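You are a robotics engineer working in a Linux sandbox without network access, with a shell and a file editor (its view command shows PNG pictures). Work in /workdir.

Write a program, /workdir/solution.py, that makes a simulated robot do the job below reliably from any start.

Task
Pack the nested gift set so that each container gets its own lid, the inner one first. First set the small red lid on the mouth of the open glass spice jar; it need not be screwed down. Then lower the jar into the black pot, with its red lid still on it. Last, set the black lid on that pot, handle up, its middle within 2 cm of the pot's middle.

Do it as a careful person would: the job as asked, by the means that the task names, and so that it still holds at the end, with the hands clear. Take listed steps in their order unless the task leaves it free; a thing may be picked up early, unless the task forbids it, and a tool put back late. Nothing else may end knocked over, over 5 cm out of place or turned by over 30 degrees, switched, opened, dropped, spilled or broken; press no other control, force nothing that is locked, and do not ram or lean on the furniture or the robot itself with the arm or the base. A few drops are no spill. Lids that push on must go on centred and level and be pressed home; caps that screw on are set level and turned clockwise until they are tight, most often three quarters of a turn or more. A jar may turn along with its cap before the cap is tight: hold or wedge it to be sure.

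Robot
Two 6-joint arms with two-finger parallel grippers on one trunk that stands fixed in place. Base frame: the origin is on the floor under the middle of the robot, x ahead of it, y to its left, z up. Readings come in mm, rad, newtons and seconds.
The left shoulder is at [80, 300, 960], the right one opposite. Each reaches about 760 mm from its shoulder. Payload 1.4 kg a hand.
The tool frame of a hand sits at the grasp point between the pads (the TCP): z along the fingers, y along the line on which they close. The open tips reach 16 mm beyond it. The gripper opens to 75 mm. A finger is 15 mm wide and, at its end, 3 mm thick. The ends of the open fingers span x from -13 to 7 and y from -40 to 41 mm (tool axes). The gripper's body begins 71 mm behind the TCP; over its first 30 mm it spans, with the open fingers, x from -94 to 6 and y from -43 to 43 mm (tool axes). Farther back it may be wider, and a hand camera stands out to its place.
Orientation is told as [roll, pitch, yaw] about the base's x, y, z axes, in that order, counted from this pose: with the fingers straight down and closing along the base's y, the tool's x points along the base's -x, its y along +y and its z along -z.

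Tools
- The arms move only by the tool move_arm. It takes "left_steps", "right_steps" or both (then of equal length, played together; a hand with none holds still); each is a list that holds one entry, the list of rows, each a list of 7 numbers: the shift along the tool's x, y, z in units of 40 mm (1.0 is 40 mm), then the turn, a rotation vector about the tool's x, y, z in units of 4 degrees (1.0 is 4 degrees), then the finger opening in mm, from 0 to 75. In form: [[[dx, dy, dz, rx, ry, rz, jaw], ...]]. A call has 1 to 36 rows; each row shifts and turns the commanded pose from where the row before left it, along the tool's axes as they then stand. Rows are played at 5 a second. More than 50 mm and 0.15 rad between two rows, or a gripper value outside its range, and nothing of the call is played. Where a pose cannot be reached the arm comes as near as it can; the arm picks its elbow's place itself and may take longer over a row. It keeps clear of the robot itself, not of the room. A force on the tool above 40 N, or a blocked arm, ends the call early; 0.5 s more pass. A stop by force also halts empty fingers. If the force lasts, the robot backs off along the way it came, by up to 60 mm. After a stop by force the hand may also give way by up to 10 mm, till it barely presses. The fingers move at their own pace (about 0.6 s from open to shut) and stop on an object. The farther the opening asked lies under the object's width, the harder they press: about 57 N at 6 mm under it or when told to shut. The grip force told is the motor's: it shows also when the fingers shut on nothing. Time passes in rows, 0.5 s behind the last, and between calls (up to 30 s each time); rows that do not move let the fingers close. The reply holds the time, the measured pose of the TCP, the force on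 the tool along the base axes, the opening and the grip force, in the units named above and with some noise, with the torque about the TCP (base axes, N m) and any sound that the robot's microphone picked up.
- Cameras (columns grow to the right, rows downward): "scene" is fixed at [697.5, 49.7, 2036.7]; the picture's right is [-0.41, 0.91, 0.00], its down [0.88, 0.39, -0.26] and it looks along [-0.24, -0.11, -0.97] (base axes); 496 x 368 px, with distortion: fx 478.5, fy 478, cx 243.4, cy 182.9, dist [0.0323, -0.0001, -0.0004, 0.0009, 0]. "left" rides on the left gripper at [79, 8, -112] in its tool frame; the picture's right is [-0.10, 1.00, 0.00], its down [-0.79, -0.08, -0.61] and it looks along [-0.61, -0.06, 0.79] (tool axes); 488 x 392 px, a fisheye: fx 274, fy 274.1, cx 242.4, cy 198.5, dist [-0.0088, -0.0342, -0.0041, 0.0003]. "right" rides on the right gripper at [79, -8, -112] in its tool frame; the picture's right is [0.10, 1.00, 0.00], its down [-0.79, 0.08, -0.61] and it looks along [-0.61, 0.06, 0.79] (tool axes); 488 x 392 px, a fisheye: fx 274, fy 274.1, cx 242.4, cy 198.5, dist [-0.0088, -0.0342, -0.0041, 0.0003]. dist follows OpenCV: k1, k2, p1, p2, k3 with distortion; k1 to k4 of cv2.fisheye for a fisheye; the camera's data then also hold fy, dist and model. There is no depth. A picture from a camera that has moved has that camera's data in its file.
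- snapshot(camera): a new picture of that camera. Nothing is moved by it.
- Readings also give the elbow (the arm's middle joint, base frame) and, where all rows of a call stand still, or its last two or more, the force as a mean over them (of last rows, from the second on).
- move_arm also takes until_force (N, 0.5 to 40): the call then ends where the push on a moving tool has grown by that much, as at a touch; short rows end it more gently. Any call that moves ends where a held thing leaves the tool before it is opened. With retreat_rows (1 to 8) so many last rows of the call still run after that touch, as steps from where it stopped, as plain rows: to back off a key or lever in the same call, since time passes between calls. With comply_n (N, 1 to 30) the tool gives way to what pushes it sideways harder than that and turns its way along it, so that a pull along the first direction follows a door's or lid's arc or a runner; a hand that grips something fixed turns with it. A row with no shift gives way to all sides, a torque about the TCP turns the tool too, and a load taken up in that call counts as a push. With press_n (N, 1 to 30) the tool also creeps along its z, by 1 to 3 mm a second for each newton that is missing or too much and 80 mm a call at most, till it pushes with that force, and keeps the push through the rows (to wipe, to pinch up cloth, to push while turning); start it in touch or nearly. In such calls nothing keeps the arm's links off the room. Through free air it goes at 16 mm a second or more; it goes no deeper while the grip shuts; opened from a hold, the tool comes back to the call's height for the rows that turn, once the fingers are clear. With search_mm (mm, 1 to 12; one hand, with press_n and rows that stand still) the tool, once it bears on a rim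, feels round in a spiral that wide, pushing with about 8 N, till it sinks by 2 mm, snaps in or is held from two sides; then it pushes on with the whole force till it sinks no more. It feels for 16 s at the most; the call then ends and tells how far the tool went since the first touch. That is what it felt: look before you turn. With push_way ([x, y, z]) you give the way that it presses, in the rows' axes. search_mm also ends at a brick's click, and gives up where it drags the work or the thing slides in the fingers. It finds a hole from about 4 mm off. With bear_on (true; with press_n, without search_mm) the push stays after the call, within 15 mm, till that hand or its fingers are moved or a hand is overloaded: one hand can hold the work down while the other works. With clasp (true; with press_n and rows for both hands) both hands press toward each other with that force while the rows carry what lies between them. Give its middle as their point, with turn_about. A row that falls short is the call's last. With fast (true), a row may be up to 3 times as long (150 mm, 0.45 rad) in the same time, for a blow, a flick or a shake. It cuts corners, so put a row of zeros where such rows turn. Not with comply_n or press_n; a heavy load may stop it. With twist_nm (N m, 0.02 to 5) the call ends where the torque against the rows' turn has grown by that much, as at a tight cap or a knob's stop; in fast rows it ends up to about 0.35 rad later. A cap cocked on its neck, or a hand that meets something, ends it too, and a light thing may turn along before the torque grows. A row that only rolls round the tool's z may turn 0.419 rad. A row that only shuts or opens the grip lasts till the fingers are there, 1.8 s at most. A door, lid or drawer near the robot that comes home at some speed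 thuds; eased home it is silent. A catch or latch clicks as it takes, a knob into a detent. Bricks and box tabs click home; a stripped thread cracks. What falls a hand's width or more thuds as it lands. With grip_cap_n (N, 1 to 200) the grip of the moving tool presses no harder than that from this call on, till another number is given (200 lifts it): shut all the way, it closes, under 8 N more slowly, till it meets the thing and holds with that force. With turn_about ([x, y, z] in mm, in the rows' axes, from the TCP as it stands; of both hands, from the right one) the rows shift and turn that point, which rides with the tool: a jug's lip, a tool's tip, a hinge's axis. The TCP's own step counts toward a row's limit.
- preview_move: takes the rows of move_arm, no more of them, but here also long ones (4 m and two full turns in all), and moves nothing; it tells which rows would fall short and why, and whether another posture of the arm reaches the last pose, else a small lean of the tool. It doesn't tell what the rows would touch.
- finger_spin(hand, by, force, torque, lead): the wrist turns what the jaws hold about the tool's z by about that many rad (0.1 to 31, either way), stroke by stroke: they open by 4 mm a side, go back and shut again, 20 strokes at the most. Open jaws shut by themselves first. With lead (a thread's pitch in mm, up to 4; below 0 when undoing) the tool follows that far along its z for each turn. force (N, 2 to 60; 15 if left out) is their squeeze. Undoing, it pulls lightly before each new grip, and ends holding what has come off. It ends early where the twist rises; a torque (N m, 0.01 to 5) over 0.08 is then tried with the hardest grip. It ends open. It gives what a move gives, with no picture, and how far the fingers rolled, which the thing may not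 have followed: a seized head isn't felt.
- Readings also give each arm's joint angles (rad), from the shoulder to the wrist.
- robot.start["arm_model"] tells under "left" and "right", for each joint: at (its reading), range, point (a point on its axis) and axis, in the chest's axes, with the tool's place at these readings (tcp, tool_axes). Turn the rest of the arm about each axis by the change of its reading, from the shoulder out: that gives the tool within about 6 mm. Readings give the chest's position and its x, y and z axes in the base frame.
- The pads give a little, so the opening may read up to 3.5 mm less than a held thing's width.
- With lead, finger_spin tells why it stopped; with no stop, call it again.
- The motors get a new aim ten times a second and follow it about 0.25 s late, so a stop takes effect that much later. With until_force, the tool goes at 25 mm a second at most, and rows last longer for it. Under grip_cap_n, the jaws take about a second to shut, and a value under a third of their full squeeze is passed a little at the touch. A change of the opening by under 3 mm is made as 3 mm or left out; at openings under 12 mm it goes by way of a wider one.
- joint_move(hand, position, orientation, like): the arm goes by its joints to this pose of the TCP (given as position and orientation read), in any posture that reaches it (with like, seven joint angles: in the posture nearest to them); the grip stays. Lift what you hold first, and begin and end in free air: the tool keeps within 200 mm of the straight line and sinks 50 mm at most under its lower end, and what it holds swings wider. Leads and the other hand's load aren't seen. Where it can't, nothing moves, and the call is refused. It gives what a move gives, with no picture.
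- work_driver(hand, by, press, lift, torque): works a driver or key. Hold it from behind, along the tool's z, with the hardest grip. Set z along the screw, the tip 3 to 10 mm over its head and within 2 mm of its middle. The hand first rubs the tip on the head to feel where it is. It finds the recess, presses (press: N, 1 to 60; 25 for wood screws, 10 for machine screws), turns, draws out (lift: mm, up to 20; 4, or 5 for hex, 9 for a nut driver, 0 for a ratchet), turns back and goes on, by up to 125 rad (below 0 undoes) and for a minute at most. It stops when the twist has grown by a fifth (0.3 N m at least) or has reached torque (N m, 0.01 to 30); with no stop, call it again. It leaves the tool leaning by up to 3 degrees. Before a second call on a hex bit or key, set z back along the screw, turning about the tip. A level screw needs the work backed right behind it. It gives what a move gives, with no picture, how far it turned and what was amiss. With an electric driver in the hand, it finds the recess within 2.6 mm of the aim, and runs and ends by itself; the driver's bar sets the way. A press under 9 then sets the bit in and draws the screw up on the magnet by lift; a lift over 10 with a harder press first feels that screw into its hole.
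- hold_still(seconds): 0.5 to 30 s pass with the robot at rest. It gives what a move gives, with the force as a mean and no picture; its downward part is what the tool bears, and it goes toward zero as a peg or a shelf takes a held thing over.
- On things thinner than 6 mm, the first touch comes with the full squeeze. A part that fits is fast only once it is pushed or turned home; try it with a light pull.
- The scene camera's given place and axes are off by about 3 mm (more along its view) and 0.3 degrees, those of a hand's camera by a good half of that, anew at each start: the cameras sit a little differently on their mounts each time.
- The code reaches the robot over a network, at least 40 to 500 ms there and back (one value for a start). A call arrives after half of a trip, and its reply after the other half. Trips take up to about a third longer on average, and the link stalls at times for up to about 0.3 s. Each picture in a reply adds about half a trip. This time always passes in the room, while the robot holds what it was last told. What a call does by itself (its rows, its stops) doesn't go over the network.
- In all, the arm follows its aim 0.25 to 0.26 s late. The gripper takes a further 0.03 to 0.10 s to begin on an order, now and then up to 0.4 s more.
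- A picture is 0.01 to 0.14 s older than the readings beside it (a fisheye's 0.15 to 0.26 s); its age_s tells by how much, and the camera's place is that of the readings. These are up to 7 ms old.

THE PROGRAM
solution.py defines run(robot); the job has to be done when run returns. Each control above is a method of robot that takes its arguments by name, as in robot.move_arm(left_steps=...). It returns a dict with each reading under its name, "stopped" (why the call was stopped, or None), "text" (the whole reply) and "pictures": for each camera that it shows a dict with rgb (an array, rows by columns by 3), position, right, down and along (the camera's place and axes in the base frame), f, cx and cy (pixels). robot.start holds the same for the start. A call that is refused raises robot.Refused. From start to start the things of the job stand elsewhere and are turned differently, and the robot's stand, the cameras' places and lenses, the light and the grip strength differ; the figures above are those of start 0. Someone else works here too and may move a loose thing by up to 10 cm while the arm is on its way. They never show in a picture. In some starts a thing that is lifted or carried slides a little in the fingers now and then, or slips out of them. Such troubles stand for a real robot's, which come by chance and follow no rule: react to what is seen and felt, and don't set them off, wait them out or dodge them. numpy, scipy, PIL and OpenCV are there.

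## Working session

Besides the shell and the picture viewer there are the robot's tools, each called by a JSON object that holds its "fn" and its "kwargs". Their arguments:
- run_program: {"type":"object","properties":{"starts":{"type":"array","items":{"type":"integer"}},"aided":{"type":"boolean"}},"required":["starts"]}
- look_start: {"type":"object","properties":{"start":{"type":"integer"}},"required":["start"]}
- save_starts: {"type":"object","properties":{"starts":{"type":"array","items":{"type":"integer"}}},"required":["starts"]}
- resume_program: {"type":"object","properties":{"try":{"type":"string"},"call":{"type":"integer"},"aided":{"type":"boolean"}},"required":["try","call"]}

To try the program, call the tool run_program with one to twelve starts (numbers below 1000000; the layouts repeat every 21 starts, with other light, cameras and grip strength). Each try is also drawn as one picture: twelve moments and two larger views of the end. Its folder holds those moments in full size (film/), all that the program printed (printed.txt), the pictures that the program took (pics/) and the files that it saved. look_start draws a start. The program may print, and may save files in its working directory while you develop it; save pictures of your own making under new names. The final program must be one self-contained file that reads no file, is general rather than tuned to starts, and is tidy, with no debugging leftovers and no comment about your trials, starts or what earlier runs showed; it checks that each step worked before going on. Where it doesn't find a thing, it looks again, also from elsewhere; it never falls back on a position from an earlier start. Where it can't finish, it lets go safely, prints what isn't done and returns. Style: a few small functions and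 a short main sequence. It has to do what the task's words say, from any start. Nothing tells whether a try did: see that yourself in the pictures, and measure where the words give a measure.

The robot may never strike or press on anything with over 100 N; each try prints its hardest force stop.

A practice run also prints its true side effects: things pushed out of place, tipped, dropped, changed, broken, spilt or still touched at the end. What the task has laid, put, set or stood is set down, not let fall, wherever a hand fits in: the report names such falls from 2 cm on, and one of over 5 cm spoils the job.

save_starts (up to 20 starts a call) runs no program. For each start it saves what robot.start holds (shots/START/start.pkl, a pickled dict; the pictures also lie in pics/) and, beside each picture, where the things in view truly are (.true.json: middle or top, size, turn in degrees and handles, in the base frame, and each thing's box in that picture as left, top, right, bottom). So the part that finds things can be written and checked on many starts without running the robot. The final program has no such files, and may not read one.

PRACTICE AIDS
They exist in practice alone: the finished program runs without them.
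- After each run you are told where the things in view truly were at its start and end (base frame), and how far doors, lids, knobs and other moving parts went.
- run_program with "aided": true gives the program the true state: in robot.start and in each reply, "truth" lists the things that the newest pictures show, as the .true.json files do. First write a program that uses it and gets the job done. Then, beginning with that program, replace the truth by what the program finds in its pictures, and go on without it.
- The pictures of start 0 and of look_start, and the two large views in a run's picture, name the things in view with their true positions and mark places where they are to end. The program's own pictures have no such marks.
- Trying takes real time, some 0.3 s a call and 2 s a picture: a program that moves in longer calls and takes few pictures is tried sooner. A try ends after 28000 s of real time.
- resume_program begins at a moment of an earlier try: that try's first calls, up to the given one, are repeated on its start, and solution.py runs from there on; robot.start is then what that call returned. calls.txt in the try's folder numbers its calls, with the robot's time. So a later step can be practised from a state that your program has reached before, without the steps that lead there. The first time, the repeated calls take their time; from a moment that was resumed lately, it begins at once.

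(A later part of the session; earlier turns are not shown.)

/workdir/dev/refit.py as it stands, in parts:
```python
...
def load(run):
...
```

```bash
cd /workdir; cat dev/x2.py; cat dev/rec.py; cat dev/nt.sh; ls runs | tail -30
```

```text
def run(robot):
    cell = Cell(robot); cell.reached = 1
    for i in range(3):
        try:
            cell.stand_back()
            step = next_step(cell)
            if step.__name__ != "<lambda>": return print(step.__name__)
            step(cell)
        except Trouble as t:
            print(t)


import pickle, traceback, time
LOG, NOTES, TRUTH = [], [], {}
np.set_printoptions(precision=1, suppress=True, linewidth=200)
class _N(dict):
    def __missing__(self, k): return "lid"
TN = _N({RED_LID: "lid", JAR: "paprika jar", POT: "black pot", BLACK_LID: "black pot lid"})
class Recorder:
    def __init__(self, robot):
        self._r = robot; self.start = robot.start; self.Refused = robot.Refused
        TRUTH.update({t["name"]: t for t in robot.start.get("truth", [])})
        if len(robot.start.get("pictures", {})) < 3:
            self.start = {**robot.start, "pictures": {c: robot.snapshot(camera=c)["pictures"][c] for c in ("scene", "left", "right")}}
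        LOG.append(("start", self.start))
    def __getattr__(self, name):
        f = getattr(self._r, name)
        def call(**kw):
            rep = f(**kw)
            LOG.append(("snap" if name == "snapshot" else name, rep))
            TRUTH.update({t["name"]: dict(t, _call=len(LOG) - 1) for t in rep.get("truth", [])})
            for s in ("left", "right"):
                if name == "move_arm" and s + "_steps" in kw and kw[s + "_steps"][0][-1][6] == 0 and rep[s + "_gripper_force"] < 2: note("RELAXED", s, rep[s + "_gripper_width"], rep[s + "_gripper_force"])
            if rep.get("stopped") or "out of reach" in rep.get("text", ""): note("STOP", rep["stopped"], rep["text"][:300].replace("\n", " | "))
            return rep
        return call
def note(*a):
    NOTES.append(f"[{len(LOG)-1}] " + " ".join(f"{x:.2f}" if isinstance(x, float) else str(x) for x in a))
def tplace(thing):
    t = TRUTH.get(TN[thing])
    return None if t is None else np.array(t["centre"])
def wrap(owner, name, after=None, before=None):
    f = owner[name] if isinstance(owner, dict) else getattr(owner, name)
    def g(*a, **k):
        if before: before(*a, **k)
        r = f(*a, **k)
        if after: after(r, *a, **k)
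        return r
    g.__name__ = name
    owner.__setitem__(name, g) if isinstance(owner, dict) else setattr(owner, name, g)
G = globals(); FITS = []
def _fit(r, views, thing, place, axes=np.eye(3), **k):
    t = tplace(thing) if TRUTH.get(TN[thing], {}).get('_call', -9) >= len(LOG) - 3 else None
    FITS.append((len(LOG) - 1, thing.name, [(v.call, v.p, v.R) for v in views], place, axes, k, r, TRUTH.get(TN[thing])))
    note("  fit", thing.name, len(views), r[0], "moved", r[0] - place, "lean", np.degrees(r[1][:2, 2]), "q", r[2], *(["| err", r[0] + r[1][:, 2] * {RED_LID: 9, JAR: 50, POT: 69, BLACK_LID: 35}.get(thing, 0) - t, "tilt", TRUTH[TN[thing]]["tilt"]] if t is not None else []))
wrap(G, "fit", _fit)
wrap(View, "__init__", lambda r, v, pic: setattr(v, "call", len(LOG) - 1))
_lk = {}
def _like(r, view, thing, spots): _lk.setdefault(thing, []).append(r)
wrap(G, "likeness", _like)
def _find(r, cell, views, thing, spots, needed, **k):
    s = np.array(_lk.pop(thing)); t = s.sum(0); i = t.argmax(); far = np.linalg.norm(spots - spots[i], axis=1) > 45
    note("  find", thing.name, r, (s[:, i] * 100).astype(int), "next", float(t[far].max()) if far.any() else 0)
wrap(Cell, "find", _find, lambda *a, **k: _lk.clear())
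def _reg0(h, view, scene): h._p0 = h.pose(); h._b0 = h.bias
wrap(Hand, "register", lambda r, h, v, s: note("  look", h.side, "MISS" if h.bias is h._b0 else "", h.pose()[0] - h._p0[0], np.degrees(turn_between(h._p0[1], h.pose()[1]))), _reg0)
def _st(tag):
    return lambda r, h, p, *a, **k: note(" ", tag, h.side, np.array(p), np.array(a[:2]), "miss", h.pose()[0] - p, np.degrees(turn_between(h.aimed_axes, h.pose()[1])), "tilt", float(np.degrees(np.arccos(-h.aimed_axes[2, 2]))), "lag", h.lag * 1000, "" if r is None else float(r))
wrap(Hand, "settle", _st("settle")); wrap(Hand, "sink", _st("sink"))
wrap(Hand, "grip", lambda r, h, j, *a: note("  grip", h.side, float(j), "->", h.width))
wrap(G, "measure_hold", lambda r, h, *a: note("  hold", h._h0.offset, "->", h.hold.offset, float(h._h0.tilt), "->", float(h.hold.tilt), "w", h.width), lambda h, *a: setattr(h, "_h0", h.hold))
wrap(G, "choose_aim", lambda r, c, h, th, *a: note("  aim", th.name, np.array(r), "bearing", float(h.bearing(c.places[th])), a, TRUTH.get(TN[th], {}).get("yaw")))
for _n in ("fetch_jar", "raise_jar", "cap_jar", "draw_pot", "return_pot", "pack_jar", "cover_pot", "next_step"):
    wrap(G, _n, before=lambda *a, _n=_n: note("==", _n))
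wrap(G, "let_go", before=lambda c, h: h.jaw == 0 and note("== let_go", h.side))
wrap(Trouble, "__init__", before=lambda s, *a: note("TROUBLE", *a))
_run = run
def run(robot):
    t0 = time.process_time()
    try:
        _run(Recorder(robot))
    except Exception:
        note(traceback.format_exc()); raise
    finally:
        note("cpu", time.process_time() - t0)
        pickle.dump((LOG, FITS), open("log.pkl", "wb"))
        open("notes.txt", "w").write("\n".join(NOTES) + "\n")
#!/bin/sh
# compact notes: drop surveys' routine lines
cut -c1-220 runs/$1/notes.txt | awk '/== next_step/{s=1;n++} /== [fcdplrst]/{s=0} {if(!s || /TROUBLE|STOP|Trace|Error/) print}' | grep -v "look [a-z]*  \[" | sed -E 's/ +/ /g; s/\[ /[/g; s/ \]/]/g; s/ lag \[[^]]*\]//; s/ lean \[-?0\. -?0\.\]//; s/ moved \[[^]]*\]//; s/ the / /; s/(settle|sink) (right|left) \[[^]]*\]/\1/; s/(miss \[[^]]*\]) \[[^]]*\]/\1/; s/ tilt 0$//'
014_start63
014_start74
014_start82
015_start103
015_start66
015_start69
015_start71
015_start73
015_start75
016_start66
017_start66
018_start66
019_start73
020_start69
021_start66
022_start108
022_start110
022_start111
022_start115
022_start116
022_start117
022_start119
022_start120
022_start122
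022_start125
022_start126
022_start75
023_start126
024_start108
025_start108
```

```bash
cd /workdir; sed -n 294,508p dev/main.py
```

```text
        p, R = self.pose()
        self.command, self.lag, self.aimed_axes = self.read, np.zeros(6), R
        self.aim = np.r_[p, tilt_against(np.eye(3), R), np.degrees(np.arctan2(-R[0, 1], R[1, 1]))]

    def forward(self, joints):
        """The tool's position and axes at these joint angles, and their slope."""
        shift, R, pivots, axes = np.zeros(3), np.eye(3), [], []
        for angle, pivot, axis in zip(joints - self.home, self.pivots, self.axes):
            pivots.append(R @ pivot + shift)
            axes.append(R @ axis)
            R = R @ turn(axis * angle)
            shift = pivots[-1] - R @ pivot
        p = R @ self.tool[0] + shift
        return p, R @ self.tool[1], np.hstack([np.cross(axes, p - pivots), 200 * np.array(axes)]).T

    def inverse(self, p, R):
        """The joint readings at which the tool truly has this pose, or None."""
        goal = p - self.bias[6:9] - R @ self.bias[9:]
        joints = np.array([np.radians(self.bearing(p)), 0.7, 0.9, 0.8, np.pi / 2, 0.0])
        low, high = self.limits.T + [[0.02], [-0.02]]
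        low[2] += 0.18
        for _ in range(15):
            at, axes, slope = self.forward(joints + self.bias[:6])
            miss = np.r_[goal - at, 200 * turn_between(axes, R)]
            if np.linalg.norm(miss) < 0.1:
                return joints
            step = np.linalg.solve(slope.T @ slope + 20 * np.eye(6), slope.T @ miss)
            joints = np.clip(joints + np.clip(step, -0.4, 0.4), low, high)
        return None

    def least_tilt(self, p, tilt, heading):
        """The least tilt, from this one on, at which the arm reaches p; 90 if there is none."""
        if self.inverse(p, tool_axes(tilt, heading)) is not None:
            return tilt
        high = 90.0
        while high - tilt > 0.7:
            middle = (tilt + high) / 2
            tilt, high = (middle, high) if self.inverse(p, tool_axes(middle, heading)) is None else (tilt, middle)
        return high

    def bearing(self, p):
        return np.degrees(np.arctan2(p[1] - self.pivots[0][1], p[0] - self.pivots[0][0]))

    def distance(self, p):
        return apart(p, self.pivots[0])

    def pose(self, bias=None):
        bias = self.bias if bias is None else bias
        p0, R0, _ = self.forward(self.joints)
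        p1, R1, _ = self.forward(self.joints + bias[:6])
        R = R1 @ R0.T @ self.read[1]
        return self.read[0] + p1 - p0 + bias[6:9] + R @ bias[9:], R

    def camera(self, bias=None):
        p, R = self.pose(bias)
        return p + R @ self.mount[0], R @ self.mount[1]

    def register(self, view, scene):
        """Correct the bias by matching the counter's pattern in a view of this hand's, and place the view by it."""
        def error(bias):
            return view.project(found[:, :3], self.camera(bias)) - found[:, 3:]

        bias = before = self.bias
        self.spread = self.spread + np.diag(self.DRIFT**2)
        weight = np.linalg.cholesky(np.linalg.inv(self.spread)).T
        for reach, tolerance in ((26, 4.0), (6, 2.0), (3, 1.3))[0 if self.spread[5, 5] > 0.02**2 else 1:]:
            view.p, view.R = self.camera(bias)
            found = counter_matches(view, scene, reach)
            if len(found) < 12:
                break
            slope = np.stack([(error(bias + d) - error(bias)) / d.sum() for d in np.diag(self.BIAS / 100)], -1)
            agree = consensus(error(bias), slope, self.spread, tolerance)
            if agree.sum() < max(12, 0.3 * len(found)):
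                break
            found = found[agree]
            solved = least_squares(lambda x: np.r_[error(x).ravel(), weight @ (x - before)], bias, x_scale=self.BIAS)
            bias = solved.x
        else:
            self.bias, self.spread = bias, np.linalg.inv(solved.jac.T @ solved.jac)
        view.p, view.R = self.camera()

    def play(self, poses, step, **options):
        """Command these poses, in the readings' terms, by rows of at most step mm."""
        rows, (p0, R0) = [], self.command
        for p1, R1 in poses:
            spin = R0.T @ turn_between(R0, R1)
            n = int(max(np.linalg.norm(p1 - p0) / step, np.linalg.norm(spin) / min(0.12, step / 200))) + 1
            for i in range(n):
                shift = (p1 - p0) @ R0 @ turn(spin * i / n)
                rows.append([*(shift / n / 40).tolist(), *(np.degrees(spin) / n / 4).tolist(), float(self.jaw)])
            p0, R0 = p1, R1
        self.command = p0, R0
        for first in range(0, len(rows), 36):
            reply = self.robot.move_arm(**{self.side + "_steps": [rows[first:first + 36]]}, **options)
            self.take(reply)
            if reply["stopped"] or "out of reach" in reply["text"]:
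                self.rebase()
                raise Trouble(f"the {self.side} arm stopped short: {reply['stopped'] or 'out of reach'}")

    def move(self, p, tilt, heading, step=30.0):
        """Go straight to this aim, tilting more wherever the arm would not reach otherwise."""
        goal, poses = np.r_[p, tilt, heading], []
        for *at, tilt, heading in np.linspace(self.aim, goal, int(np.linalg.norm(goal - self.aim) / 29) + 2)[1:]:
            axes = tool_axes(self.least_tilt(np.array(at), tilt, heading), heading)
            joints = self.inverse(np.array(at), axes)
            if joints is None:
                raise Trouble(f"the {self.side} arm doesn't reach that far")
            joints = joints + self.lag + self.load * self.SAG * self.forward(joints)[2][2]
            poses.append(self.forward(np.clip(joints, *self.limits.T))[:2])
        self.aim, self.aimed_axes = goal, axes
        self.play(poses, step)

    def travel(self, p, tilt, heading):
        """Take the empty hand to this aim by a way that is above everything on the counter."""
        self.lag = np.zeros(6)
        if np.linalg.norm(p - self.aim[:3]) > 1:
            self.move(np.r_[self.aim[:2], max(self.aim[2], CLEAR)], *self.aim[3:])
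            self.move(np.r_[p[:2], max(p[2], CLEAR)], tilt, heading)
            self.move(p, tilt, heading)

    def correct(self, gain):
        """Add a share of what friction and sag leave between the tool and its aim to the commands to come."""
        at, axes = self.pose()
        miss = np.r_[(self.aim[:3] - at) * gain, 200 * 0.3 * turn_between(axes, self.aimed_axes)]
        self.lag = np.clip(self.lag + np.linalg.solve(self.forward(self.joints)[2], miss), -0.12, 0.12)

    def settle(self, p, tilt, heading, step=12.0):
        self.move(p, tilt, heading, step)
        for _ in range(5):
            if np.linalg.norm(p - self.pose()[0]) < 3:
                break
            self.correct(0.6)
            self.move(p, tilt, heading, step)

    def sink(self, p, tilt, heading, step=2.0):
        """Go down to this aim in short, corrected steps, or till something bears the tool; returns the height left."""
        start, goal, left = self.aim, np.r_[p, tilt, heading], [self.pose()[0][2] - p[2]]
        while left[-1] > step / 2 and step * len(left) < left[0] + 35:
            patience = round((14 if left[-1] < 24 else 28) / step)
            if len(left) > max(patience, 9) and left[-1 - patience] - left[-1] < 1.5:
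                break
            x, y, _, tilt, heading = start + (goal - start) * min(1, step * len(left) / left[0])
            self.correct([0.6, 0.6, 0])
            self.move([x, y, start[2] - step * len(left)], tilt, heading)
            left.append(self.pose()[0][2] - p[2])
        return left[-1]

    def bear(self, load):
        """Take up the sag that the black lid's weight brings (1), or give it back (0)."""
        if load != self.load:
            self.load = load
            self.move(self.aim[:3], *self.aim[3:], step=4.0)

    def grip(self, jaw, force=200.0):
        self.jaw = jaw
        self.play([self.command] * (1 if force > 8 else 10), 30.0, grip_cap_n=force)

    def holding_at(self, place, heading):
        """The aim at which the held thing is upright at this place."""
        return place - tool_axes(self.hold.tilt, heading) @ self.hold.offset, self.hold.tilt, heading

    def held_pose(self):
        p, R = self.pose()
        return p + R @ self.hold.offset, R @ tool_axes(self.hold.tilt, self.aim[4]).T

    def release(self, gap=24.0):
        """Open by this much and back out along the fingers."""
        self.bear(0.0)
        self.hold = None
        self.grip(min(75.0, self.width + gap))
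        self.move(self.aim[:3] - 45 * tool_axes(*self.aim[3:])[:, 2], *self.aim[3:], step=8.0)


class Cell:
    """The two hands, the cameras, where the things were last seen and how many of the goals were reached then."""

    def __init__(self, robot):
        self.robot, self.scene = robot, View(robot.start["pictures"]["scene"])
        self.left, self.right = Hand(robot, "left"), Hand(robot, "right")
        self.places, self.views, self.lookout, self.reached, self.pot_home = {}, [], 0, 0, None

    def look(self, *cameras):
        views = [View(self.robot.snapshot(camera=name)["pictures"][name]) for name in cameras]
        for name, view in zip(cameras, views):
            if name != "scene":
                getattr(self, name).register(view, self.scene)
        return views

    def look_at(self, thing, hand):
        """Views of a thing that this hand is at: its own camera's for a small one, all three for a big one."""
        return self.look(hand.side) if thing.span < 50 else self.look("scene", "left", "right")

    def stand_back(self):
        """Put back whatever is still held and take both hands to their lookouts."""
        shift = (0, 100, -70)[self.lookout % 3]
        for hand, side in ((self.right, -1), (self.left, 1)):
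            let_go(self, hand)
            hand.jaw = 75.0
            hand.travel(np.array([300, side * (300 + shift), COUNTER + 256]), 38, -side * (8 + shift / 8))

    def find(self, views, thing, spots, needed, **unsure):
        """Look for a thing at these spots; True if it is at one of them."""
        scores = sum(likeness(view, thing, spots) for view in views)
        place, _, share = fit(views, thing, spots[scores.argmax()], turn(thing.tip), reaches=(4, 3, 2.5, 2.5), **unsure)
        found = scores.max() > needed and share > 0.3
        if found:
            self.places[thing] = place
        return found

    def seek(self, views, thing, spots, needed, **unsure):
        """The place of a thing that has to be at one of these spots; if it isn't seen, the lookouts change."""
        if not self.find(views, thing, spots, needed, **unsure):
            self.lookout += 1
            raise Trouble(f"{thing.name} isn't to be seen")
        return self.places[thing]
```

```bash
cd /workdir; wc solution.py dev/main.py; diff <(cat dev/main.py dev/x2.py dev/rec.py) solution.py && echo same
```

```text
  896  5814 45337 solution.py
  808  5207 40211 dev/main.py
 1704 11021 85548 total
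same
```

{"fn": "resume_program", "kwargs": {"try": "021_start66", "call": 243, "aided": true}}

```text
start 66: the program ran to its end; ended at 560 s after 163 calls; force stops 0; side effects: spice paprika/cap was dropped, not set down; picture: runs/026_start66/film.png
truly, at the start (base frame, mm): lid middle [510.0, -270.0, 923.0], turned -90.0 degrees; paprika jar middle [669.0, -261.0, 964.0], turned -142.0 degrees; black pot middle [493.0, -15.0, 983.0], turned -2.0 degrees; black pot lid middle [547.0, 324.0, 949.0], turned -62.0 degrees
truly, at the end (base frame, mm): lid middle [28.0, -281.0, 22.0], turned 110.0 degrees; paprika jar middle [72.0, -265.0, 22.0], turned -70.0 degrees; black pot middle [493.0, -15.0, 983.0], turned -2.0 degrees; black pot lid middle [547.0, 324.0, 949.0], turned -62.0 degrees
```

```bash
cd /workdir; cat runs/026_start66/printed.txt; cut -c1-230 runs/026_start66/notes.txt
```

```text
[3] == next_step
[6]   look left  [-1.   4.2 10.9] [-0.5 -3.6 -2. ]
[6]   look right  [ -2.6   7.2 -14.2] [-1.8  5.2  1.3]
[6]   fit the pot 3 [496.9 -10.2 913.9] moved [ 1.9 -0.2 -0.1] lean [ 0. -0.] q 0.72 | err [ 3.9  4.8 -0.1] tilt 0
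[6]   find the pot True [70 93 87] next 1.37
[6]   fit the fallen jar 3 [ 680.9 -393.6  936. ] moved [-4.1  1.4 -0. ] lean [57. -6.] q 0.83 | err [ 4.9  8.4 -0. ] tilt 90
[6]   find the fallen jar True [56 36 35] next 0.14
[6] == raise_jar
[6]   aim the fallen jar [45.9 -8.6] bearing -8.57 (30, np.float64(-5.999999999999999)) -99.00
[12]   look left  [-0.3  0.1 -0.2] [-0.  -0.1 -0. ]
[12]   look right  [0.4 1.  3.5] [ 0.1  0.3 -0.1]
[12]   fit the fallen jar 3 [ 677.7 -395.2  935.9] moved [-3.2 -1.6 -0.1] lean [57. -6.] q 0.77 | err [ 1.7  6.8 -0.1] tilt 90
[14]   settle right [ 673.5 -394.6  984.1] [45.9 -8.6] miss [-1.8 -0.2 -0.7] [ 0.2 -0.2 -0.2] tilt 45.94 lag [0. 0. 0. 0. 0. 0.] 
[17]   look left  [-0.1  0.1 -0.1] [-0. -0. -0.]
[17]   look right  [ 3.6 -1.3  5.2] [-0.1 -0.4  0. ]
[17]   fit the fallen jar 3 [ 681.2 -395.8  935.8] moved [ 3.5 -0.6 -0.1] lean [57. -6.] q 0.61 | err [ 5.2  6.2 -0.2] tilt 90
[42]   sink right [ 677.  -395.2  940. ] [45.9 -8.6] miss [1.8 1.5 0.5] [-0.1 -0.3  0.1] tilt 45.94 lag [  2.   14.3 -24.6   9.3  -3.6  -8.2] 0.48
[43]   grip right 0.00 -> 38.40
[54]   grip right 62.40 -> 62.30
[58] == next_step
[61]   look left  [0.1 0.  0.1] [-0. -0. -0.]
[61]   look right  [-0.5 -0.3 -3.4] [-0.1  0.2 -0.2]
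[61]   fit the pot 3 [496.4  -9.6 913.9] moved [ 1.4  0.4 -0.1] lean [ 0. -0.] q 0.77 | err [ 3.5  5.4 -0.1] tilt 0
[61]   find the pot True [70 91 99] next 1.34
[61]   fit the fallen jar 3 [ 565.2 -378.1  936. ] moved [-4.8 -3.1 -0. ] lean [57. -6.] q 0.88 | err [ 3.2  5.9 -0. ] tilt 90
[61]   find the fallen jar True [62 43 40] next 0.06
[61] == raise_jar
[61]   aim the fallen jar [30.  -8.8] bearing -8.78 (30, np.float64(-5.999999999999999)) -99.00
[67]   look left  [ 0.  0. -0.] [-0. -0. -0.]
[67]   look right  [ 2.2  1.4 -0.7] [0.3 0.3 0.3]
[67]   fit the fallen jar 3 [ 565.5 -377.5  935.9] moved [ 0.3  0.6 -0. ] lean [57. -6.] q 0.87 | err [ 3.5  6.5 -0.1] tilt 90
[69]   settle right [ 562.5 -377.   985.1] [30.  -8.8] miss [-0.9 -0.5 -0.2] [-0.  -0.2 -0.3] tilt 30.00 lag [0. 0. 0. 0. 0. 0.] 
[72]   look left  [-0.2 -0.1  0. ] [ 0. -0.  0.]
[72]   look right  [ 1.9 -0.8  2.9] [-0.  -0.2 -0.1]
[72]   fit the fallen jar 3 [ 563.3 -377.5  935.8] moved [-2.2 -0.  -0.1] lean [57. -6.] q 0.85 | err [ 1.3  6.5 -0.2] tilt 90
[91]   sink right [ 560.3 -377.   941. ] [30.  -8.8] miss [-0.3 -0.1 -1. ] [-0.  -0.   0.2] tilt 30.00 lag [  2.6 -14.7  31.3 -37.8   2.   -4.2] -0.97
[92]   grip right 0.00 -> 38.40
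[103]   grip right 62.40 -> 62.30
[107] == next_step
[110]   look left  [-0.1  0.   0.2] [-0. -0.  0.]
[110]   look right  [-2.  -0.9 -1.3] [-0.2  0.1 -0.2]
[110]   fit the pot 3 [496.  -10.6 913.9] moved [ 1.  -0.6 -0.1] lean [ 0. -0.] q 0.74 | err [ 3.1  4.4 -0.1] tilt 0
[110]   find the pot True [70 93 99] next 1.36
[110]   fit the fallen jar 3 [ 500.7 -201.1  936. ] moved [ 0.7 -1.1  0. ] lean [57. -6.] q 0.90 | err [4.7 7.9 0. ] tilt 90
[110]   find the fallen jar True [63 49 61] next 0.08
[110] == raise_jar
[110]   aim the fallen jar [30.  -7.3] bearing 12.67 (30, np.float64(-5.999999999999999)) -98.00
[116]   look left  [ 0.1 -0.2 -0.1] [ 0. -0. -0.]
[116]   look right  [ 0.7 -1.3 -2.7] [0.1 0.2 0.1]
[116]   fit the fallen jar 3 [ 500.1 -203.   936. ] moved [-0.6 -2.  -0. ] lean [57. -6.] q 0.71 | err [ 4.1  6.  -0. ] tilt 90
[119]   settle right [ 497.1 -202.7  985.2] [30.  -7.3] miss [ 0.4 -0.6  0.3] [ 0.3  0.1 -0.6] tilt 30.00 lag [ 1.2  9.5 -9.2 -2.3  0.6 -2.4] 
[122]   look left  [-0.  -0.2 -0.1] [ 0. -0.  0.]
[122]   look right  [1.5 1.6 2.9] [ 0.1 -0.1  0.2]
[122]   fit the fallen jar 3 [ 497.3 -202.9  936. ] moved [-2.8  0.1 -0. ] lean [57. -6.] q 0.71 | err [ 1.3  6.1 -0. ] tilt 90
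[147]   sink right [ 494.3 -202.6  941.2] [30.  -7.3] miss [-0.2 -0.4 -1. ] [ 0.1 -0.2 -0. ] tilt 30.00 lag [ 0.9  1.7 -0.5 -0.4 -1.3 -8.2] -1.02
[148]   grip right 0.00 -> 38.80
[159]   grip right 62.00 -> 61.90
[160] cpu 12.38
```

View /workdir/runs/026_start66/film.png

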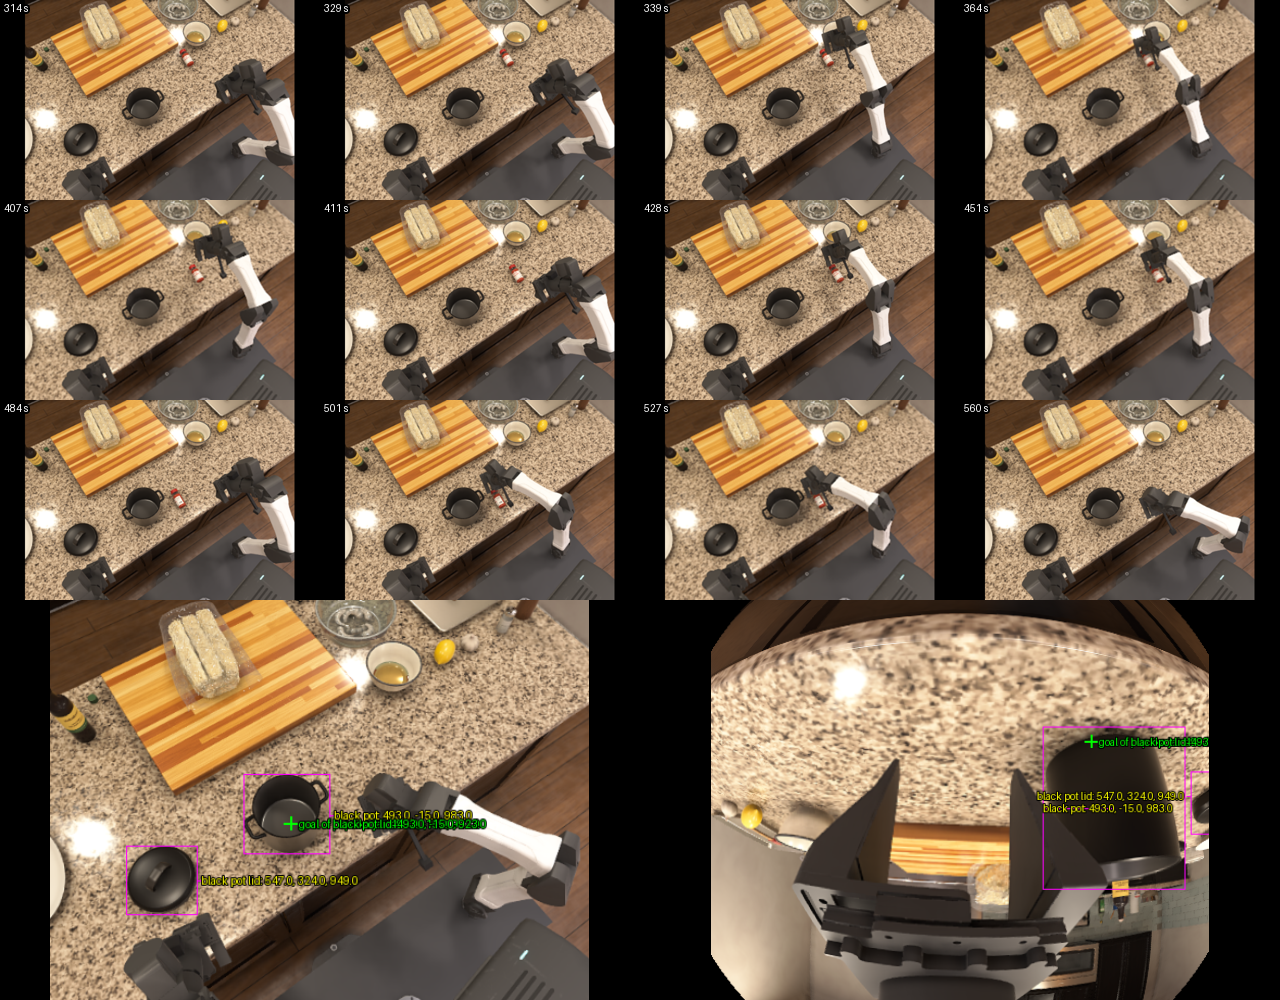

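```bash
cd /workdir; python dev/lg.py 026_start66 right 42 57 | cut -c1-220; python dev/lg.py 026_start66 right 91 105 | cut -c1-220; cat dev/lg.py; ls runs/026_start66 runs/026_start66/film; sed -n 1,5p runs/026_start66/calls.txt
```

```text
42 376.9 [ 680.4 -407.1  958.3] [  3.1 -51.4 -11.5] [-2.7  0.5  3. ] 74.9 0.0  
43 382.5 [ 679.7 -408.4  955.1] [  3.1 -51.3 -11.5] [-6.5  1.7 -0.6] 38.4 6.1  
44 384.7 [ 678.1 -408.9  956.8] [  3.2 -51.  -11.6] [ 4.2 -0.7  0.1] 38.4 5.1  
45 386.7 [ 663.8 -406.1  974.3] [  3.1 -50.  -11.5] [ 8.9 -1.3  0.5] 38.4 3.4  
46 388.7 [ 655.2 -404.9  991.2] [  3.1 -50.1 -11.5] [ 5.3 -0.3 -0.2] 38.4 3.3  
47 390.5 [ 641.  -402.6 1006.3] [  3.1 -50.1 -11.5] [ 4.1 -0.7 -0.5] 38.4 3.2  
48 392.3 [ 628.3 -400.9 1018.6] [  3.1 -50.3 -11.6] [11.1 -1.4  1.8] 38.4 3.2  
49 394.1 [ 612.3 -397.2 1026.7] [  3.  -51.  -11.6] [ 6.9 -0.6  2.6] 38.4 3.6  
50 395.8 [ 595.1 -394.9 1031.2] [  3.  -51.3 -11.6] [ 6.8 -0.9  1.5] 38.4 3.2  
51 397.5 [ 579.  -392.2 1034.9] [  3.  -52.3 -11.7] [ 6.1 -1.4  2.6] 38.4 3.3  
52 399.3 [ 563.8 -390.1 1033.7] [  3.  -52.7 -11.7] [ 5.7 -0.7  3.1] 38.4 3.6  
53 401.2 [ 544.5 -386.7 1018.1] [  3.1 -51.2 -11.7] [ 2.7  0.7 -0.5] 38.4 3.9  
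54 402.7 [ 544.  -386.6 1017.9] [  3.  -51.2 -11.7] [ 4.  -0.7  0.9] 62.3 0.2  
55 404.8 [ 511.7 -381.6 1049.8] [  3.  -51.3 -11.7] [ 5.5 -0.4  2.7] 62.3 0.2  
56 406.6 [ 510.1 -380.8 1155.4] [  3.2 -51.4 -12. ] [-6.4  1.3 -6.1] 74.9 0.0  
57 409.1 [ 303.5 -310.2 1183.1] [  1.2 -43.1   5.1] [3.2 0.4 4.3] 74.9 0.0  
91 452.1 [ 561.3 -389.9  952.9] [  2.2 -35.5 -11.1] [ 5.8 -1.6  1. ] 74.9 0.0  
92 457.4 [ 561.3 -390.6  952.3] [  1.9 -35.6 -11.4] [-1.1  0.  -0.7] 38.4 6.0  
93 459.4 [ 554.5 -388.5  963.5] [  1.9 -34.5 -11.3] [-0.6  0.3 -3.6] 38.8 5.4  
94 461.3 [ 548.1 -388.   986.2] [  1.9 -34.8 -11.3] [ 3.8 -0.9 -0.2] 38.8 5.6  
95 463.1 [ 538.4 -385.6 1001.6] [  1.9 -34.6 -11.2] [-1.   0.1 -4.3] 38.8 5.5  
96 464.9 [ 527.1 -384.  1020.9] [  2.2 -35.7 -11.4] [ 6.5 -1.2  0.8] 38.8 5.4  
97 466.6 [ 512.1 -381.7 1028.9] [  2.3 -35.8 -11.4] [ 5.6 -1.1  0.8] 38.8 5.5  
98 468.4 [ 493.9 -378.5 1033.8] [  2.3 -35.5 -11.4] [ 7.6 -0.9  2.3] 38.8 5.4  
99 470.2 [ 476.3 -376.1 1037. ] [  2.3 -35.2 -11.5] [ 5.  -1.1  0.3] 38.4 5.7  
100 471.9 [ 459.  -372.8 1037.9] [  2.3 -35.2 -11.5] [ 4.7 -1.2 -0.1] 38.4 5.3  
101 473.7 [ 442.6 -369.6 1035.7] [  2.3 -35.3 -11.4] [ 4.1 -0.5  1.2] 38.4 5.1  
102 475.5 [ 428.4 -366.3 1030.4] [  2.2 -35.4 -11.2] [ 6.7 -1.9  2.4] 38.4 5.3  
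103 476.9 [ 429.  -367.1 1031.7] [  2.4 -35.9 -11.4] [ 3.8 -1.2  1.7] 62.3 0.1  
104 479.1 [ 407.2 -363.8 1070.3] [  2.4 -36.4 -11.4] [ 0.5  0.4 -2.2] 62.3 0.0  
105 480.7 [ 404.1 -364.5 1151. ] [  2.2 -35.5 -11.5] [-5.6  2.1 -8.3] 74.5 0.0  
import pickle,sys,numpy as np
np.set_printoptions(precision=1,suppress=True,linewidth=200)
L,F=pickle.load(open(f'runs/{sys.argv[1]}/log.pkl','rb')); side=sys.argv[2]
for a,b in zip(sys.argv[3::2],sys.argv[4::2]):
  for i in range(int(a),int(b)+1):
    tag,r=L[i]
    if tag=='snap': print(i,'snap',list(r['pictures']),[(t['name'],t['centre'],t['tilt']) for t in r.get('truth',[]) if 'tilt' in t]); continue
    print(i,round(r['clock'],1),np.array(r[side+'_position']),np.degrees(r[side+'_orientation']),np.array(r[side+'_contact_force']),r[side+'_gripper_width'],r[side+'_gripper_force'],r['stopped'] or '',[l for l in r['text'].split('\n') if 'sound' in l.lower() or 'hear' in l.lower()] or '')
runs/026_start66:
calls.txt
film
film.png
log.pkl
notes.txt
pics
printed.txt
solution.py

runs/026_start66/film:
00_314s.png
01_329s.png
02_339s.png
03_364s.png
04_407s.png
05_411s.png
06_428s.png
07_451s.png
08_484s.png
09_501s.png
10_527s.png
11_560s.png
1 2.6 s move_arm
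2 5.1 s move_arm
3 6.3 s move_arm
4 8.3 s move_arm
5 9.9 s move_arm
```

```bash
cd /workdir; ls dev; cat dev/x1.py 2>/dev/null; cut -c1-200 runs/025_start108/notes.txt; python dev/lg.py 025_start108 right 0 200 | cut -c1-200 | tail -30
```

```text
base.py
core.py
e1.py
e2.py
e3.py
e4.py
e5.py
e6.py
e7.py
e8.py
ecommon.py
fallen.py
fit.py
hdata.py
kin0.py
lg.py
main.py
main_v1.py
main_v2.py
main_v3.py
mont.py
nt.sh
pv.py
rec.py
refit.py
replay.py
seat.py
sk.py
t1.py
t10.py
t11.py
t12.py
t13.py
t2.py
t3.py
t4.py
t5.py
t6.py
t7.py
t8.py
t9.py
vis.py
x1.py
x2.py

JAR = JAR._replace(grip_height=40)
def run(robot):
    cell = Cell(robot); hand = cell.right
    cell.stand_back(); next_step(cell)
    try:
        pick(cell, hand, JAR, *choose_aim(cell, hand, JAR, 33))
        lift(hand, HIGH)
        check_hold(hand, cell.look("right"))
        carry(hand, cell.places[POT], hand.bearing(cell.places[POT]))
        check_hold(hand, cell.look("right"))
    except Trouble as t:
        print(t); cell.look("right", "scene")
[5]   look right  [ -3.8   5.9 -17.9] [-2.   5.1  0.7]
[10]   look right  [ 2.6 -0.8  3.4] [0.1 0.6 0.4]
[13]   settle right [ 589.9 -481.4  983.8] [ 51.1 -65.1] miss [0.6 1.1 0.3] [ 0.  -0.2  0.2] tilt 51.09 lag [ -5.   22.8 -39.9  14.2  -1.7  -3.6] 
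[14]   look right  [ 3.8 -0.2  2.9] [ 0.2 -0.   0.1]
[37]   sink right [ 589.9 -481.4  938.8] [ 51.1 -65.1] miss [ 0.2 -0.7  0.8] [-0.2 -0.1 -0. ] tilt 51.09 lag [ -2.7  21.6 -40.2  19.8  -2.2   2.5] 0.84
[38] RELAXED right 38.90 5.90
[40] RELAXED right 38.90 6.20
[42] RELAXED right 38.60 4.80
[44] RELAXED right 38.60 4.60
[46] RELAXED right 38.60 5.30
[48] RELAXED right 38.60 4.70
[50] RELAXED right 38.60 4.70
[52] RELAXED right 38.60 4.10
[54] RELAXED right 38.60 4.00
[56] RELAXED right 38.60 4.30
[58] RELAXED right 38.40 4.60
[60]   grip right 75.00 -> 74.50
[61] cpu 1.77
32 287.5 [ 592.2 -492.8  964.8] [ 11.3 -53.3 -75.2] [ 1.2 -0.3  1.4] 75.0 0.0  
33 288.3 [ 591.8 -493.1  962.5] [ 11.2 -53.2 -75.1] [-6.1  1.8 -1. ] 75.0 0.1  
34 289.1 [ 592.1 -492.9  962.8] [ 11.3 -53.2 -75.2] [ 0.4 -0.5  1.4] 75.0 0.0  
35 289.9 [ 592.3 -492.1  962.1] [ 11.2 -53.2 -75. ] [-2.1  0.5  0.6] 75.0 0.1  
36 290.8 [ 592.7 -492.1  959.7] [ 11.  -53.2 -74.8] [-0.6  0.8  2.2] 75.0 0.0  
37 291.9 [ 592.4 -493.1  957.1] [ 10.7 -53.2 -74.4] [0.4 0.8 1.4] 75.0 0.1  
38 296.9 [ 592.1 -492.9  956.5] [ 10.7 -53.2 -74.4] [-1.8  0.7  1.2] 38.9 5.9  
39 snap ['right'] [('lid', [593.0, -486.0, 936.0], 90), ('paprika jar', [572.0, -443.0, 936.0], 90), ('black pot', [493.0, -15.0, 983.0], 0), ('black pot lid', [547.0, 324.0, 949.0], 0), ('white ename
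40 298.5 [ 587.4 -488.4  960.2] [  8.7 -52.2 -72.9] [-0.3 -1.7 -3. ] 38.9 6.2  
41 snap ['right'] [('lid', [587.0, -484.0, 939.0], 88), ('paprika jar', [567.0, -441.0, 937.0], 88), ('black pot', [493.0, -15.0, 983.0], 0), ('black pot lid', [547.0, 324.0, 949.0], 0), ('white ename
42 300.3 [ 585.8 -480.6  973.2] [  7.7 -51.5 -71.8] [-3.4 -0.5 -3. ] 38.6 4.8  
43 snap ['right'] [('lid', [585.0, -476.0, 952.0], 80), ('paprika jar', [564.0, -434.0, 943.0], 80), ('black pot', [493.0, -15.0, 983.0], 0), ('black pot lid', [547.0, 324.0, 949.0], 0), ('white ename
44 302.1 [ 582.1 -468.9  994.6] [  8.8 -51.8 -72.6] [ 3.  -1.4 -1.2] 38.6 4.6  
45 snap ['right'] [('lid', [581.0, -466.0, 972.0], 66), ('paprika jar', [563.0, -426.0, 952.0], 66), ('black pot', [493.0, -15.0, 983.0], 0), ('black pot lid', [547.0, 324.0, 949.0], 0), ('white ename
46 303.8 [ 577.5 -458.3 1009. ] [  9.4 -51.8 -73.1] [ 8.  -1.   0.3] 38.6 5.3  
47 snap ['right'] [('lid', [577.0, -456.0, 986.0], 55), ('paprika jar', [561.0, -421.0, 958.0], 55), ('black pot', [493.0, -15.0, 983.0], 0), ('black pot lid', [547.0, 324.0, 949.0], 0), ('white ename
48 305.4 [ 572.3 -444.  1022.9] [ 10.5 -52.2 -74.1] [ 4.4 -1.4  0. ] 38.6 4.7  
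49 snap ['right'] [('lid', [572.0, -443.0, 998.0], 42), ('paprika jar', [559.0, -414.0, 963.0], 42), ('black pot', [493.0, -15.0, 983.0], 0), ('black pot lid', [547.0, 324.0, 949.0], 0), ('white ename
50 307.0 [ 565.4 -428.9 1030.2] [ 10.9 -52.3 -74.5] [ 6.  -0.8  0.8] 38.6 4.7  
51 snap ['right'] [('lid', [566.0, -429.0, 1005.0], 32), ('paprika jar', [555.0, -406.0, 965.0], 32), ('black pot', [493.0, -15.0, 983.0], 0), ('black pot lid', [547.0, 324.0, 949.0], 0), ('white enam
52 308.6 [ 556.9 -415.5 1034. ] [ 11.2 -52.3 -74.7] [ 6.3 -0.3  1.2] 38.6 4.1  
53 snap ['right'] [('lid', [558.0, -417.0, 1009.0], 25), ('paprika jar', [549.0, -399.0, 966.0], 25), ('black pot', [493.0, -15.0, 983.0], 0), ('black pot lid', [547.0, 324.0, 949.0], 0), ('white enam
54 310.2 [ 550.7 -398.9 1036.3] [ 12.1 -52.3 -75.9] [ 9.5 -1.3  3. ] 38.6 4.0  
55 snap ['right'] [('lid', [552.0, -403.0, 1012.0], 17), ('paprika jar', [546.0, -390.0, 966.0], 17), ('black pot', [493.0, -15.0, 983.0], 0), ('black pot lid', [547.0, 324.0, 949.0], 0), ('white enam
56 311.8 [ 543.1 -382.6 1036.6] [ 12.8 -52.5 -76.5] [ 7.6 -1.2  3.8] 38.6 4.3  
57 snap ['right'] [('lid', [545.0, -388.0, 1013.0], 8), ('paprika jar', [542.0, -382.0, 966.0], 8), ('black pot', [493.0, -15.0, 983.0], 0), ('black pot lid', [547.0, 324.0, 949.0], 0), ('white enamel
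58 313.6 [ 536.6 -368.3 1034. ] [ 13.5 -52.9 -77.4] [ 1.6 -1.5  2.8] 38.4 4.6  
59 snap ['right'] [('lid', [539.0, -375.0, 1012.0], 1), ('paprika jar', [539.0, -375.0, 964.0], 1), ('black pot', [493.0, -15.0, 983.0], 0), ('black pot lid', [547.0, 324.0, 949.0], 0), ('white enamel
60 314.7 [ 535.6 -367.3 1032.5] [ 13.  -52.5 -76.8] [ 0.9 -0.7  2.3] 74.5 0.1  
61 snap ['right'] [('lid', [540.0, -376.0, 1011.0], 0), ('paprika jar', [540.0, -376.0, 964.0], 0), ('black pot', [493.0, -15.0, 983.0], 0), ('black pot lid', [547.0, 324.0, 949.0], 0), ('white enamelTraceback (most recent call last):
  File "/workdir/dev/lg.py", line 6, in <module>
    tag,r=L[i]
          ~^^^
IndexError: list index out of range
```

```bash
cd /workdir; wc -l runs/026_start66/calls.txt; grep -n "376.9\|382.5\|452.1\|457.4\|313\.\|314\.\|409.1" runs/026_start66/calls.txt; python - <<'E'
import pickle
L,F=pickle.load(open('runs/026_start66/log.pkl','rb'))
for i in (17,43,44,50,53,54,61):
    print(i,[(t['name'],t['centre'],t.get('tilt')) for t in L[i][1].get('truth',[]) if 'jar' in t['name'] or t['name']=='lid'])
print([t for t in L[17][1]['truth'] if 'jar' in t['name']])
print(L[54][1]['text'])
print(L[53][1]['text'])
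E
```

```text
406 runs/026_start66/calls.txt
233:233 313.9 s move_arm
288:288 376.9 s move_arm
289:289 382.5 s move_arm
303:303 409.1 s move_arm
337:337 452.1 s move_arm
338:338 457.4 s move_arm
382:382 519.4 s move_arm
17 [('lid', [676.0, -402.0, 936.0], 90), ('paprika jar', [629.0, -395.0, 936.0], 90)]
43 [('lid', [676.0, -401.0, 936.0], 90), ('paprika jar', [629.0, -394.0, 936.0], 90)]
44 [('lid', [674.0, -401.0, 936.0], 90), ('paprika jar', [627.0, -394.0, 936.0], 90)]
50 [('lid', [597.0, -389.0, 990.0], 51), ('paprika jar', [561.0, -384.0, 960.0], 51)]
53 [('lid', [546.0, -381.0, 979.0], 60), ('paprika jar', [505.0, -374.0, 955.0], 60)]
54 [('lid', [562.0, -384.0, 936.0], 90), ('paprika jar', [515.0, -376.0, 936.0], 90)]
61 [('lid', [562.0, -384.0, 936.0], 90), ('paprika jar', [515.0, -376.0, 936.0], 90)]
[{'name': 'paprika jar', 'centre': [629.0, -395.0, 936.0], 'size': [43.0, 43.0, 100.0], 'yaw': -99.0, 'tilt': 90, 'foot_top_z': [905.0, 966.0]}]
clock: 402.7
left_position: [299.7, 299.3, 1170.4]
left_orientation: [-0.001, -0.66, -0.132]
left_contact_force: [-0.2, -0.4, 0.4]
left_mean force: [-0.04, -0.22, 0.14]
left_ft_torque: [0.01, 0.02, 0.03]
left_gripper_width: 74.9
left_gripper_force: 0.0
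left_joint angles: [-0.047, -0.284, 0.0, 1.333, 1.44, 1.461, -0.143]
left_elbow: [5.9, 297.0, 1213.0]
right_position: [544.0, -386.6, 1017.9]
right_orientation: [0.052, -0.893, -0.204]
right_contact_force: [4.0, -0.7, 0.9]
right_mean force: [5.24, -0.74, 1.53]
right_ft_torque: [-0.01, -0.05, -0.02]
right_gripper_width: 62.3
right_gripper_force: 0.2
right_joint angles: [-0.192, 0.229, 0.0, 1.639, 0.38, 1.525, 0.007]
right_elbow: [139.0, -315.0, 1217.0]
right joints allow a turn about the tool's z of: [2.094, -2.094]
chest position: [0.2, -0.1, 960.0]
chest axes: [[1.0, 0.0, 0.0], [0.0, 1.0, 0.0], [0.0, 0.0, 1.0]]
clock: 401.2
left_position: [299.7, 299.3, 1170.4]
left_orientation: [-0.001, -0.66, -0.132]
left_contact_force: [0.3, 0.2, -0.8]
left_ft_torque: [-0.01, 0.0, -0.01]
left_gripper_width: 74.9
left_gripper_force: 0.1
left_joint angles: [-0.047, -0.284, 0.0, 1.333, 1.44, 1.461, -0.143]
left_elbow: [5.9, 297.0, 1213.0]
right_position: [544.5, -386.7, 1018.1]
right_orientation: [0.054, -0.894, -0.204]
right_contact_force: [2.7, 0.7, -0.5]
right_ft_torque: [-0.02, 0.02, -0.05]
right_gripper_width: 38.4
right_gripper_force: 3.9
right_joint angles: [-0.194, 0.23, 0.0, 1.637, 0.38, 1.525, 0.007]
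right_elbow: [139.0, -315.0, 1217.0]
right joints allow a turn about the tool's z of: [2.094, -2.094]
chest position: [0.2, -0.1, 960.0]
chest axes: [[1.0, 0.0, 0.0], [0.0, 1.0, 0.0], [0.0, 0.0, 1.0]]
```

```bash
cd /workdir; python - <<'E'
import pickle,numpy as np
L,F=pickle.load(open('runs/026_start66/log.pkl','rb'))
for a,b in ((42,55),(91,104),(147,160)):
  for i in range(a,b):
    r=L[i][1]
    print(i,r['right_position'],r['right_gripper_width'],r['right_gripper_force'],[(t['centre'],t.get('tilt')) for t in r.get('truth',[]) if 'jar' in t['name'] or t['name']=='lid'])
E
```

```text
42 [680.4, -407.1, 958.3] 74.9 0.0 [([676.0, -402.0, 936.0], 90), ([629.0, -395.0, 936.0], 90)]
43 [679.7, -408.4, 955.1] 38.4 6.1 [([676.0, -401.0, 936.0], 90), ([629.0, -394.0, 936.0], 90)]
44 [678.1, -408.9, 956.8] 38.4 5.1 [([674.0, -401.0, 936.0], 90), ([627.0, -394.0, 936.0], 90)]
45 [663.8, -406.1, 974.3] 38.4 3.4 [([661.0, -399.0, 937.0], 89), ([614.0, -392.0, 936.0], 89)]
46 [655.2, -404.9, 991.2] 38.4 3.3 [([653.0, -398.0, 953.0], 79), ([607.0, -391.0, 944.0], 79)]
47 [641.0, -402.6, 1006.3] 38.4 3.2 [([640.0, -395.0, 966.0], 70), ([596.0, -389.0, 950.0], 70)]
48 [628.3, -400.9, 1018.6] 38.4 3.2 [([628.0, -394.0, 978.0], 61), ([587.0, -387.0, 955.0], 61)]
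49 [612.3, -397.2, 1026.7] 38.4 3.6 [([613.0, -392.0, 986.0], 55), ([575.0, -386.0, 958.0], 55)]
50 [595.1, -394.9, 1031.2] 38.4 3.2 [([597.0, -389.0, 990.0], 51), ([561.0, -384.0, 960.0], 51)]
51 [579.0, -392.2, 1034.9] 38.4 3.3 [([582.0, -387.0, 994.0], 47), ([548.0, -381.0, 961.0], 47)]
52 [563.8, -390.1, 1033.7] 38.4 3.6 [([567.0, -384.0, 993.0], 48), ([533.0, -379.0, 961.0], 48)]
53 [544.5, -386.7, 1018.1] 38.4 3.9 [([546.0, -381.0, 979.0], 60), ([505.0, -374.0, 955.0], 60)]
54 [544.0, -386.6, 1017.9] 62.3 0.2 [([562.0, -384.0, 936.0], 90), ([515.0, -376.0, 936.0], 90)]
91 [561.3, -389.9, 952.9] 74.9 0.0 [([562.0, -384.0, 936.0], 90), ([515.0, -376.0, 936.0], 90)]
92 [561.3, -390.6, 952.3] 38.4 6.0 [([562.0, -385.0, 936.0], 90), ([515.0, -377.0, 936.0], 90)]
93 [554.5, -388.5, 963.5] 38.8 5.4 [([554.0, -384.0, 946.0], 84), ([508.0, -376.0, 940.0], 84)]
94 [548.1, -388.0, 986.2] 38.8 5.6 [([548.0, -383.0, 967.0], 73), ([503.0, -376.0, 953.0], 73)]
95 [538.4, -385.6, 1001.6] 38.8 5.5 [([538.0, -381.0, 982.0], 67), ([495.0, -374.0, 963.0], 67)]
96 [527.1, -384.0, 1020.9] 38.8 5.4 [([528.0, -378.0, 1000.0], 59), ([488.0, -372.0, 976.0], 59)]
97 [512.1, -381.7, 1028.9] 38.8 5.5 [([513.0, -376.0, 1008.0], 55), ([475.0, -370.0, 981.0], 55)]
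98 [493.9, -378.5, 1033.8] 38.8 5.4 [([495.0, -373.0, 1013.0], 52), ([458.0, -367.0, 983.0], 52)]
99 [476.3, -376.1, 1037.0] 38.4 5.7 [([478.0, -370.0, 1016.0], 44), ([445.0, -365.0, 982.0], 44)]
100 [459.0, -372.8, 1037.9] 38.4 5.3 [([460.0, -367.0, 1017.0], 44), ([428.0, -362.0, 983.0], 44)]
101 [442.6, -369.6, 1035.7] 38.4 5.1 [([444.0, -365.0, 1015.0], 44), ([412.0, -360.0, 980.0], 44)]
102 [428.4, -366.3, 1030.4] 38.4 5.3 [([430.0, -362.0, 1009.0], 43), ([397.0, -357.0, 975.0], 43)]
103 [429.0, -367.1, 1031.7] 62.3 0.1 [([480.0, -324.0, 936.0], 90), ([433.0, -318.0, 936.0], 90)]
147 [494.4, -204.7, 952.5] 74.5 0.0 [([496.0, -209.0, 936.0], 90), ([449.0, -202.0, 936.0], 90)]
148 [493.9, -203.9, 949.5] 38.8 6.1 [([496.0, -209.0, 936.0], 90), ([449.0, -202.0, 936.0], 90)]
149 [486.9, -205.2, 951.0] 38.8 5.5 [([489.0, -210.0, 936.0], 90), ([442.0, -204.0, 936.0], 90)]
150 [481.4, -203.3, 971.9] 38.0 5.2 [([484.0, -210.0, 940.0], 87), ([437.0, -203.0, 938.0], 87)]
151 [471.6, -201.5, 993.1] 38.0 5.3 [([475.0, -208.0, 961.0], 74), ([430.0, -202.0, 948.0], 74)]
152 [460.7, -198.1, 1006.1] 38.0 4.7 [([466.0, -205.0, 973.0], 65), ([423.0, -199.0, 953.0], 65)]
153 [443.9, -195.6, 1015.4] 38.0 5.4 [([450.0, -203.0, 983.0], 57), ([410.0, -198.0, 957.0], 57)]
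154 [428.1, -192.9, 1024.0] 38.0 5.0 [([435.0, -201.0, 990.0], 50), ([399.0, -196.0, 960.0], 50)]
155 [412.6, -190.4, 1029.6] 38.0 5.1 [([421.0, -199.0, 996.0], 45), ([388.0, -195.0, 962.0], 45)]
156 [394.4, -187.8, 1029.8] 38.0 4.8 [([403.0, -197.0, 996.0], 44), ([371.0, -192.0, 962.0], 44)]
157 [378.0, -184.1, 1026.5] 38.0 5.6 [([387.0, -194.0, 993.0], 47), ([353.0, -189.0, 961.0], 47)]
158 [352.9, -182.2, 1010.6] 38.0 4.5 [([361.0, -193.0, 978.0], 49), ([325.0, -189.0, 947.0], 49)]
159 [352.7, -182.3, 1010.3] 61.9 0.0 [([221.0, -196.0, 97.0], 141), ([191.0, -194.0, 134.0], 141)]
```

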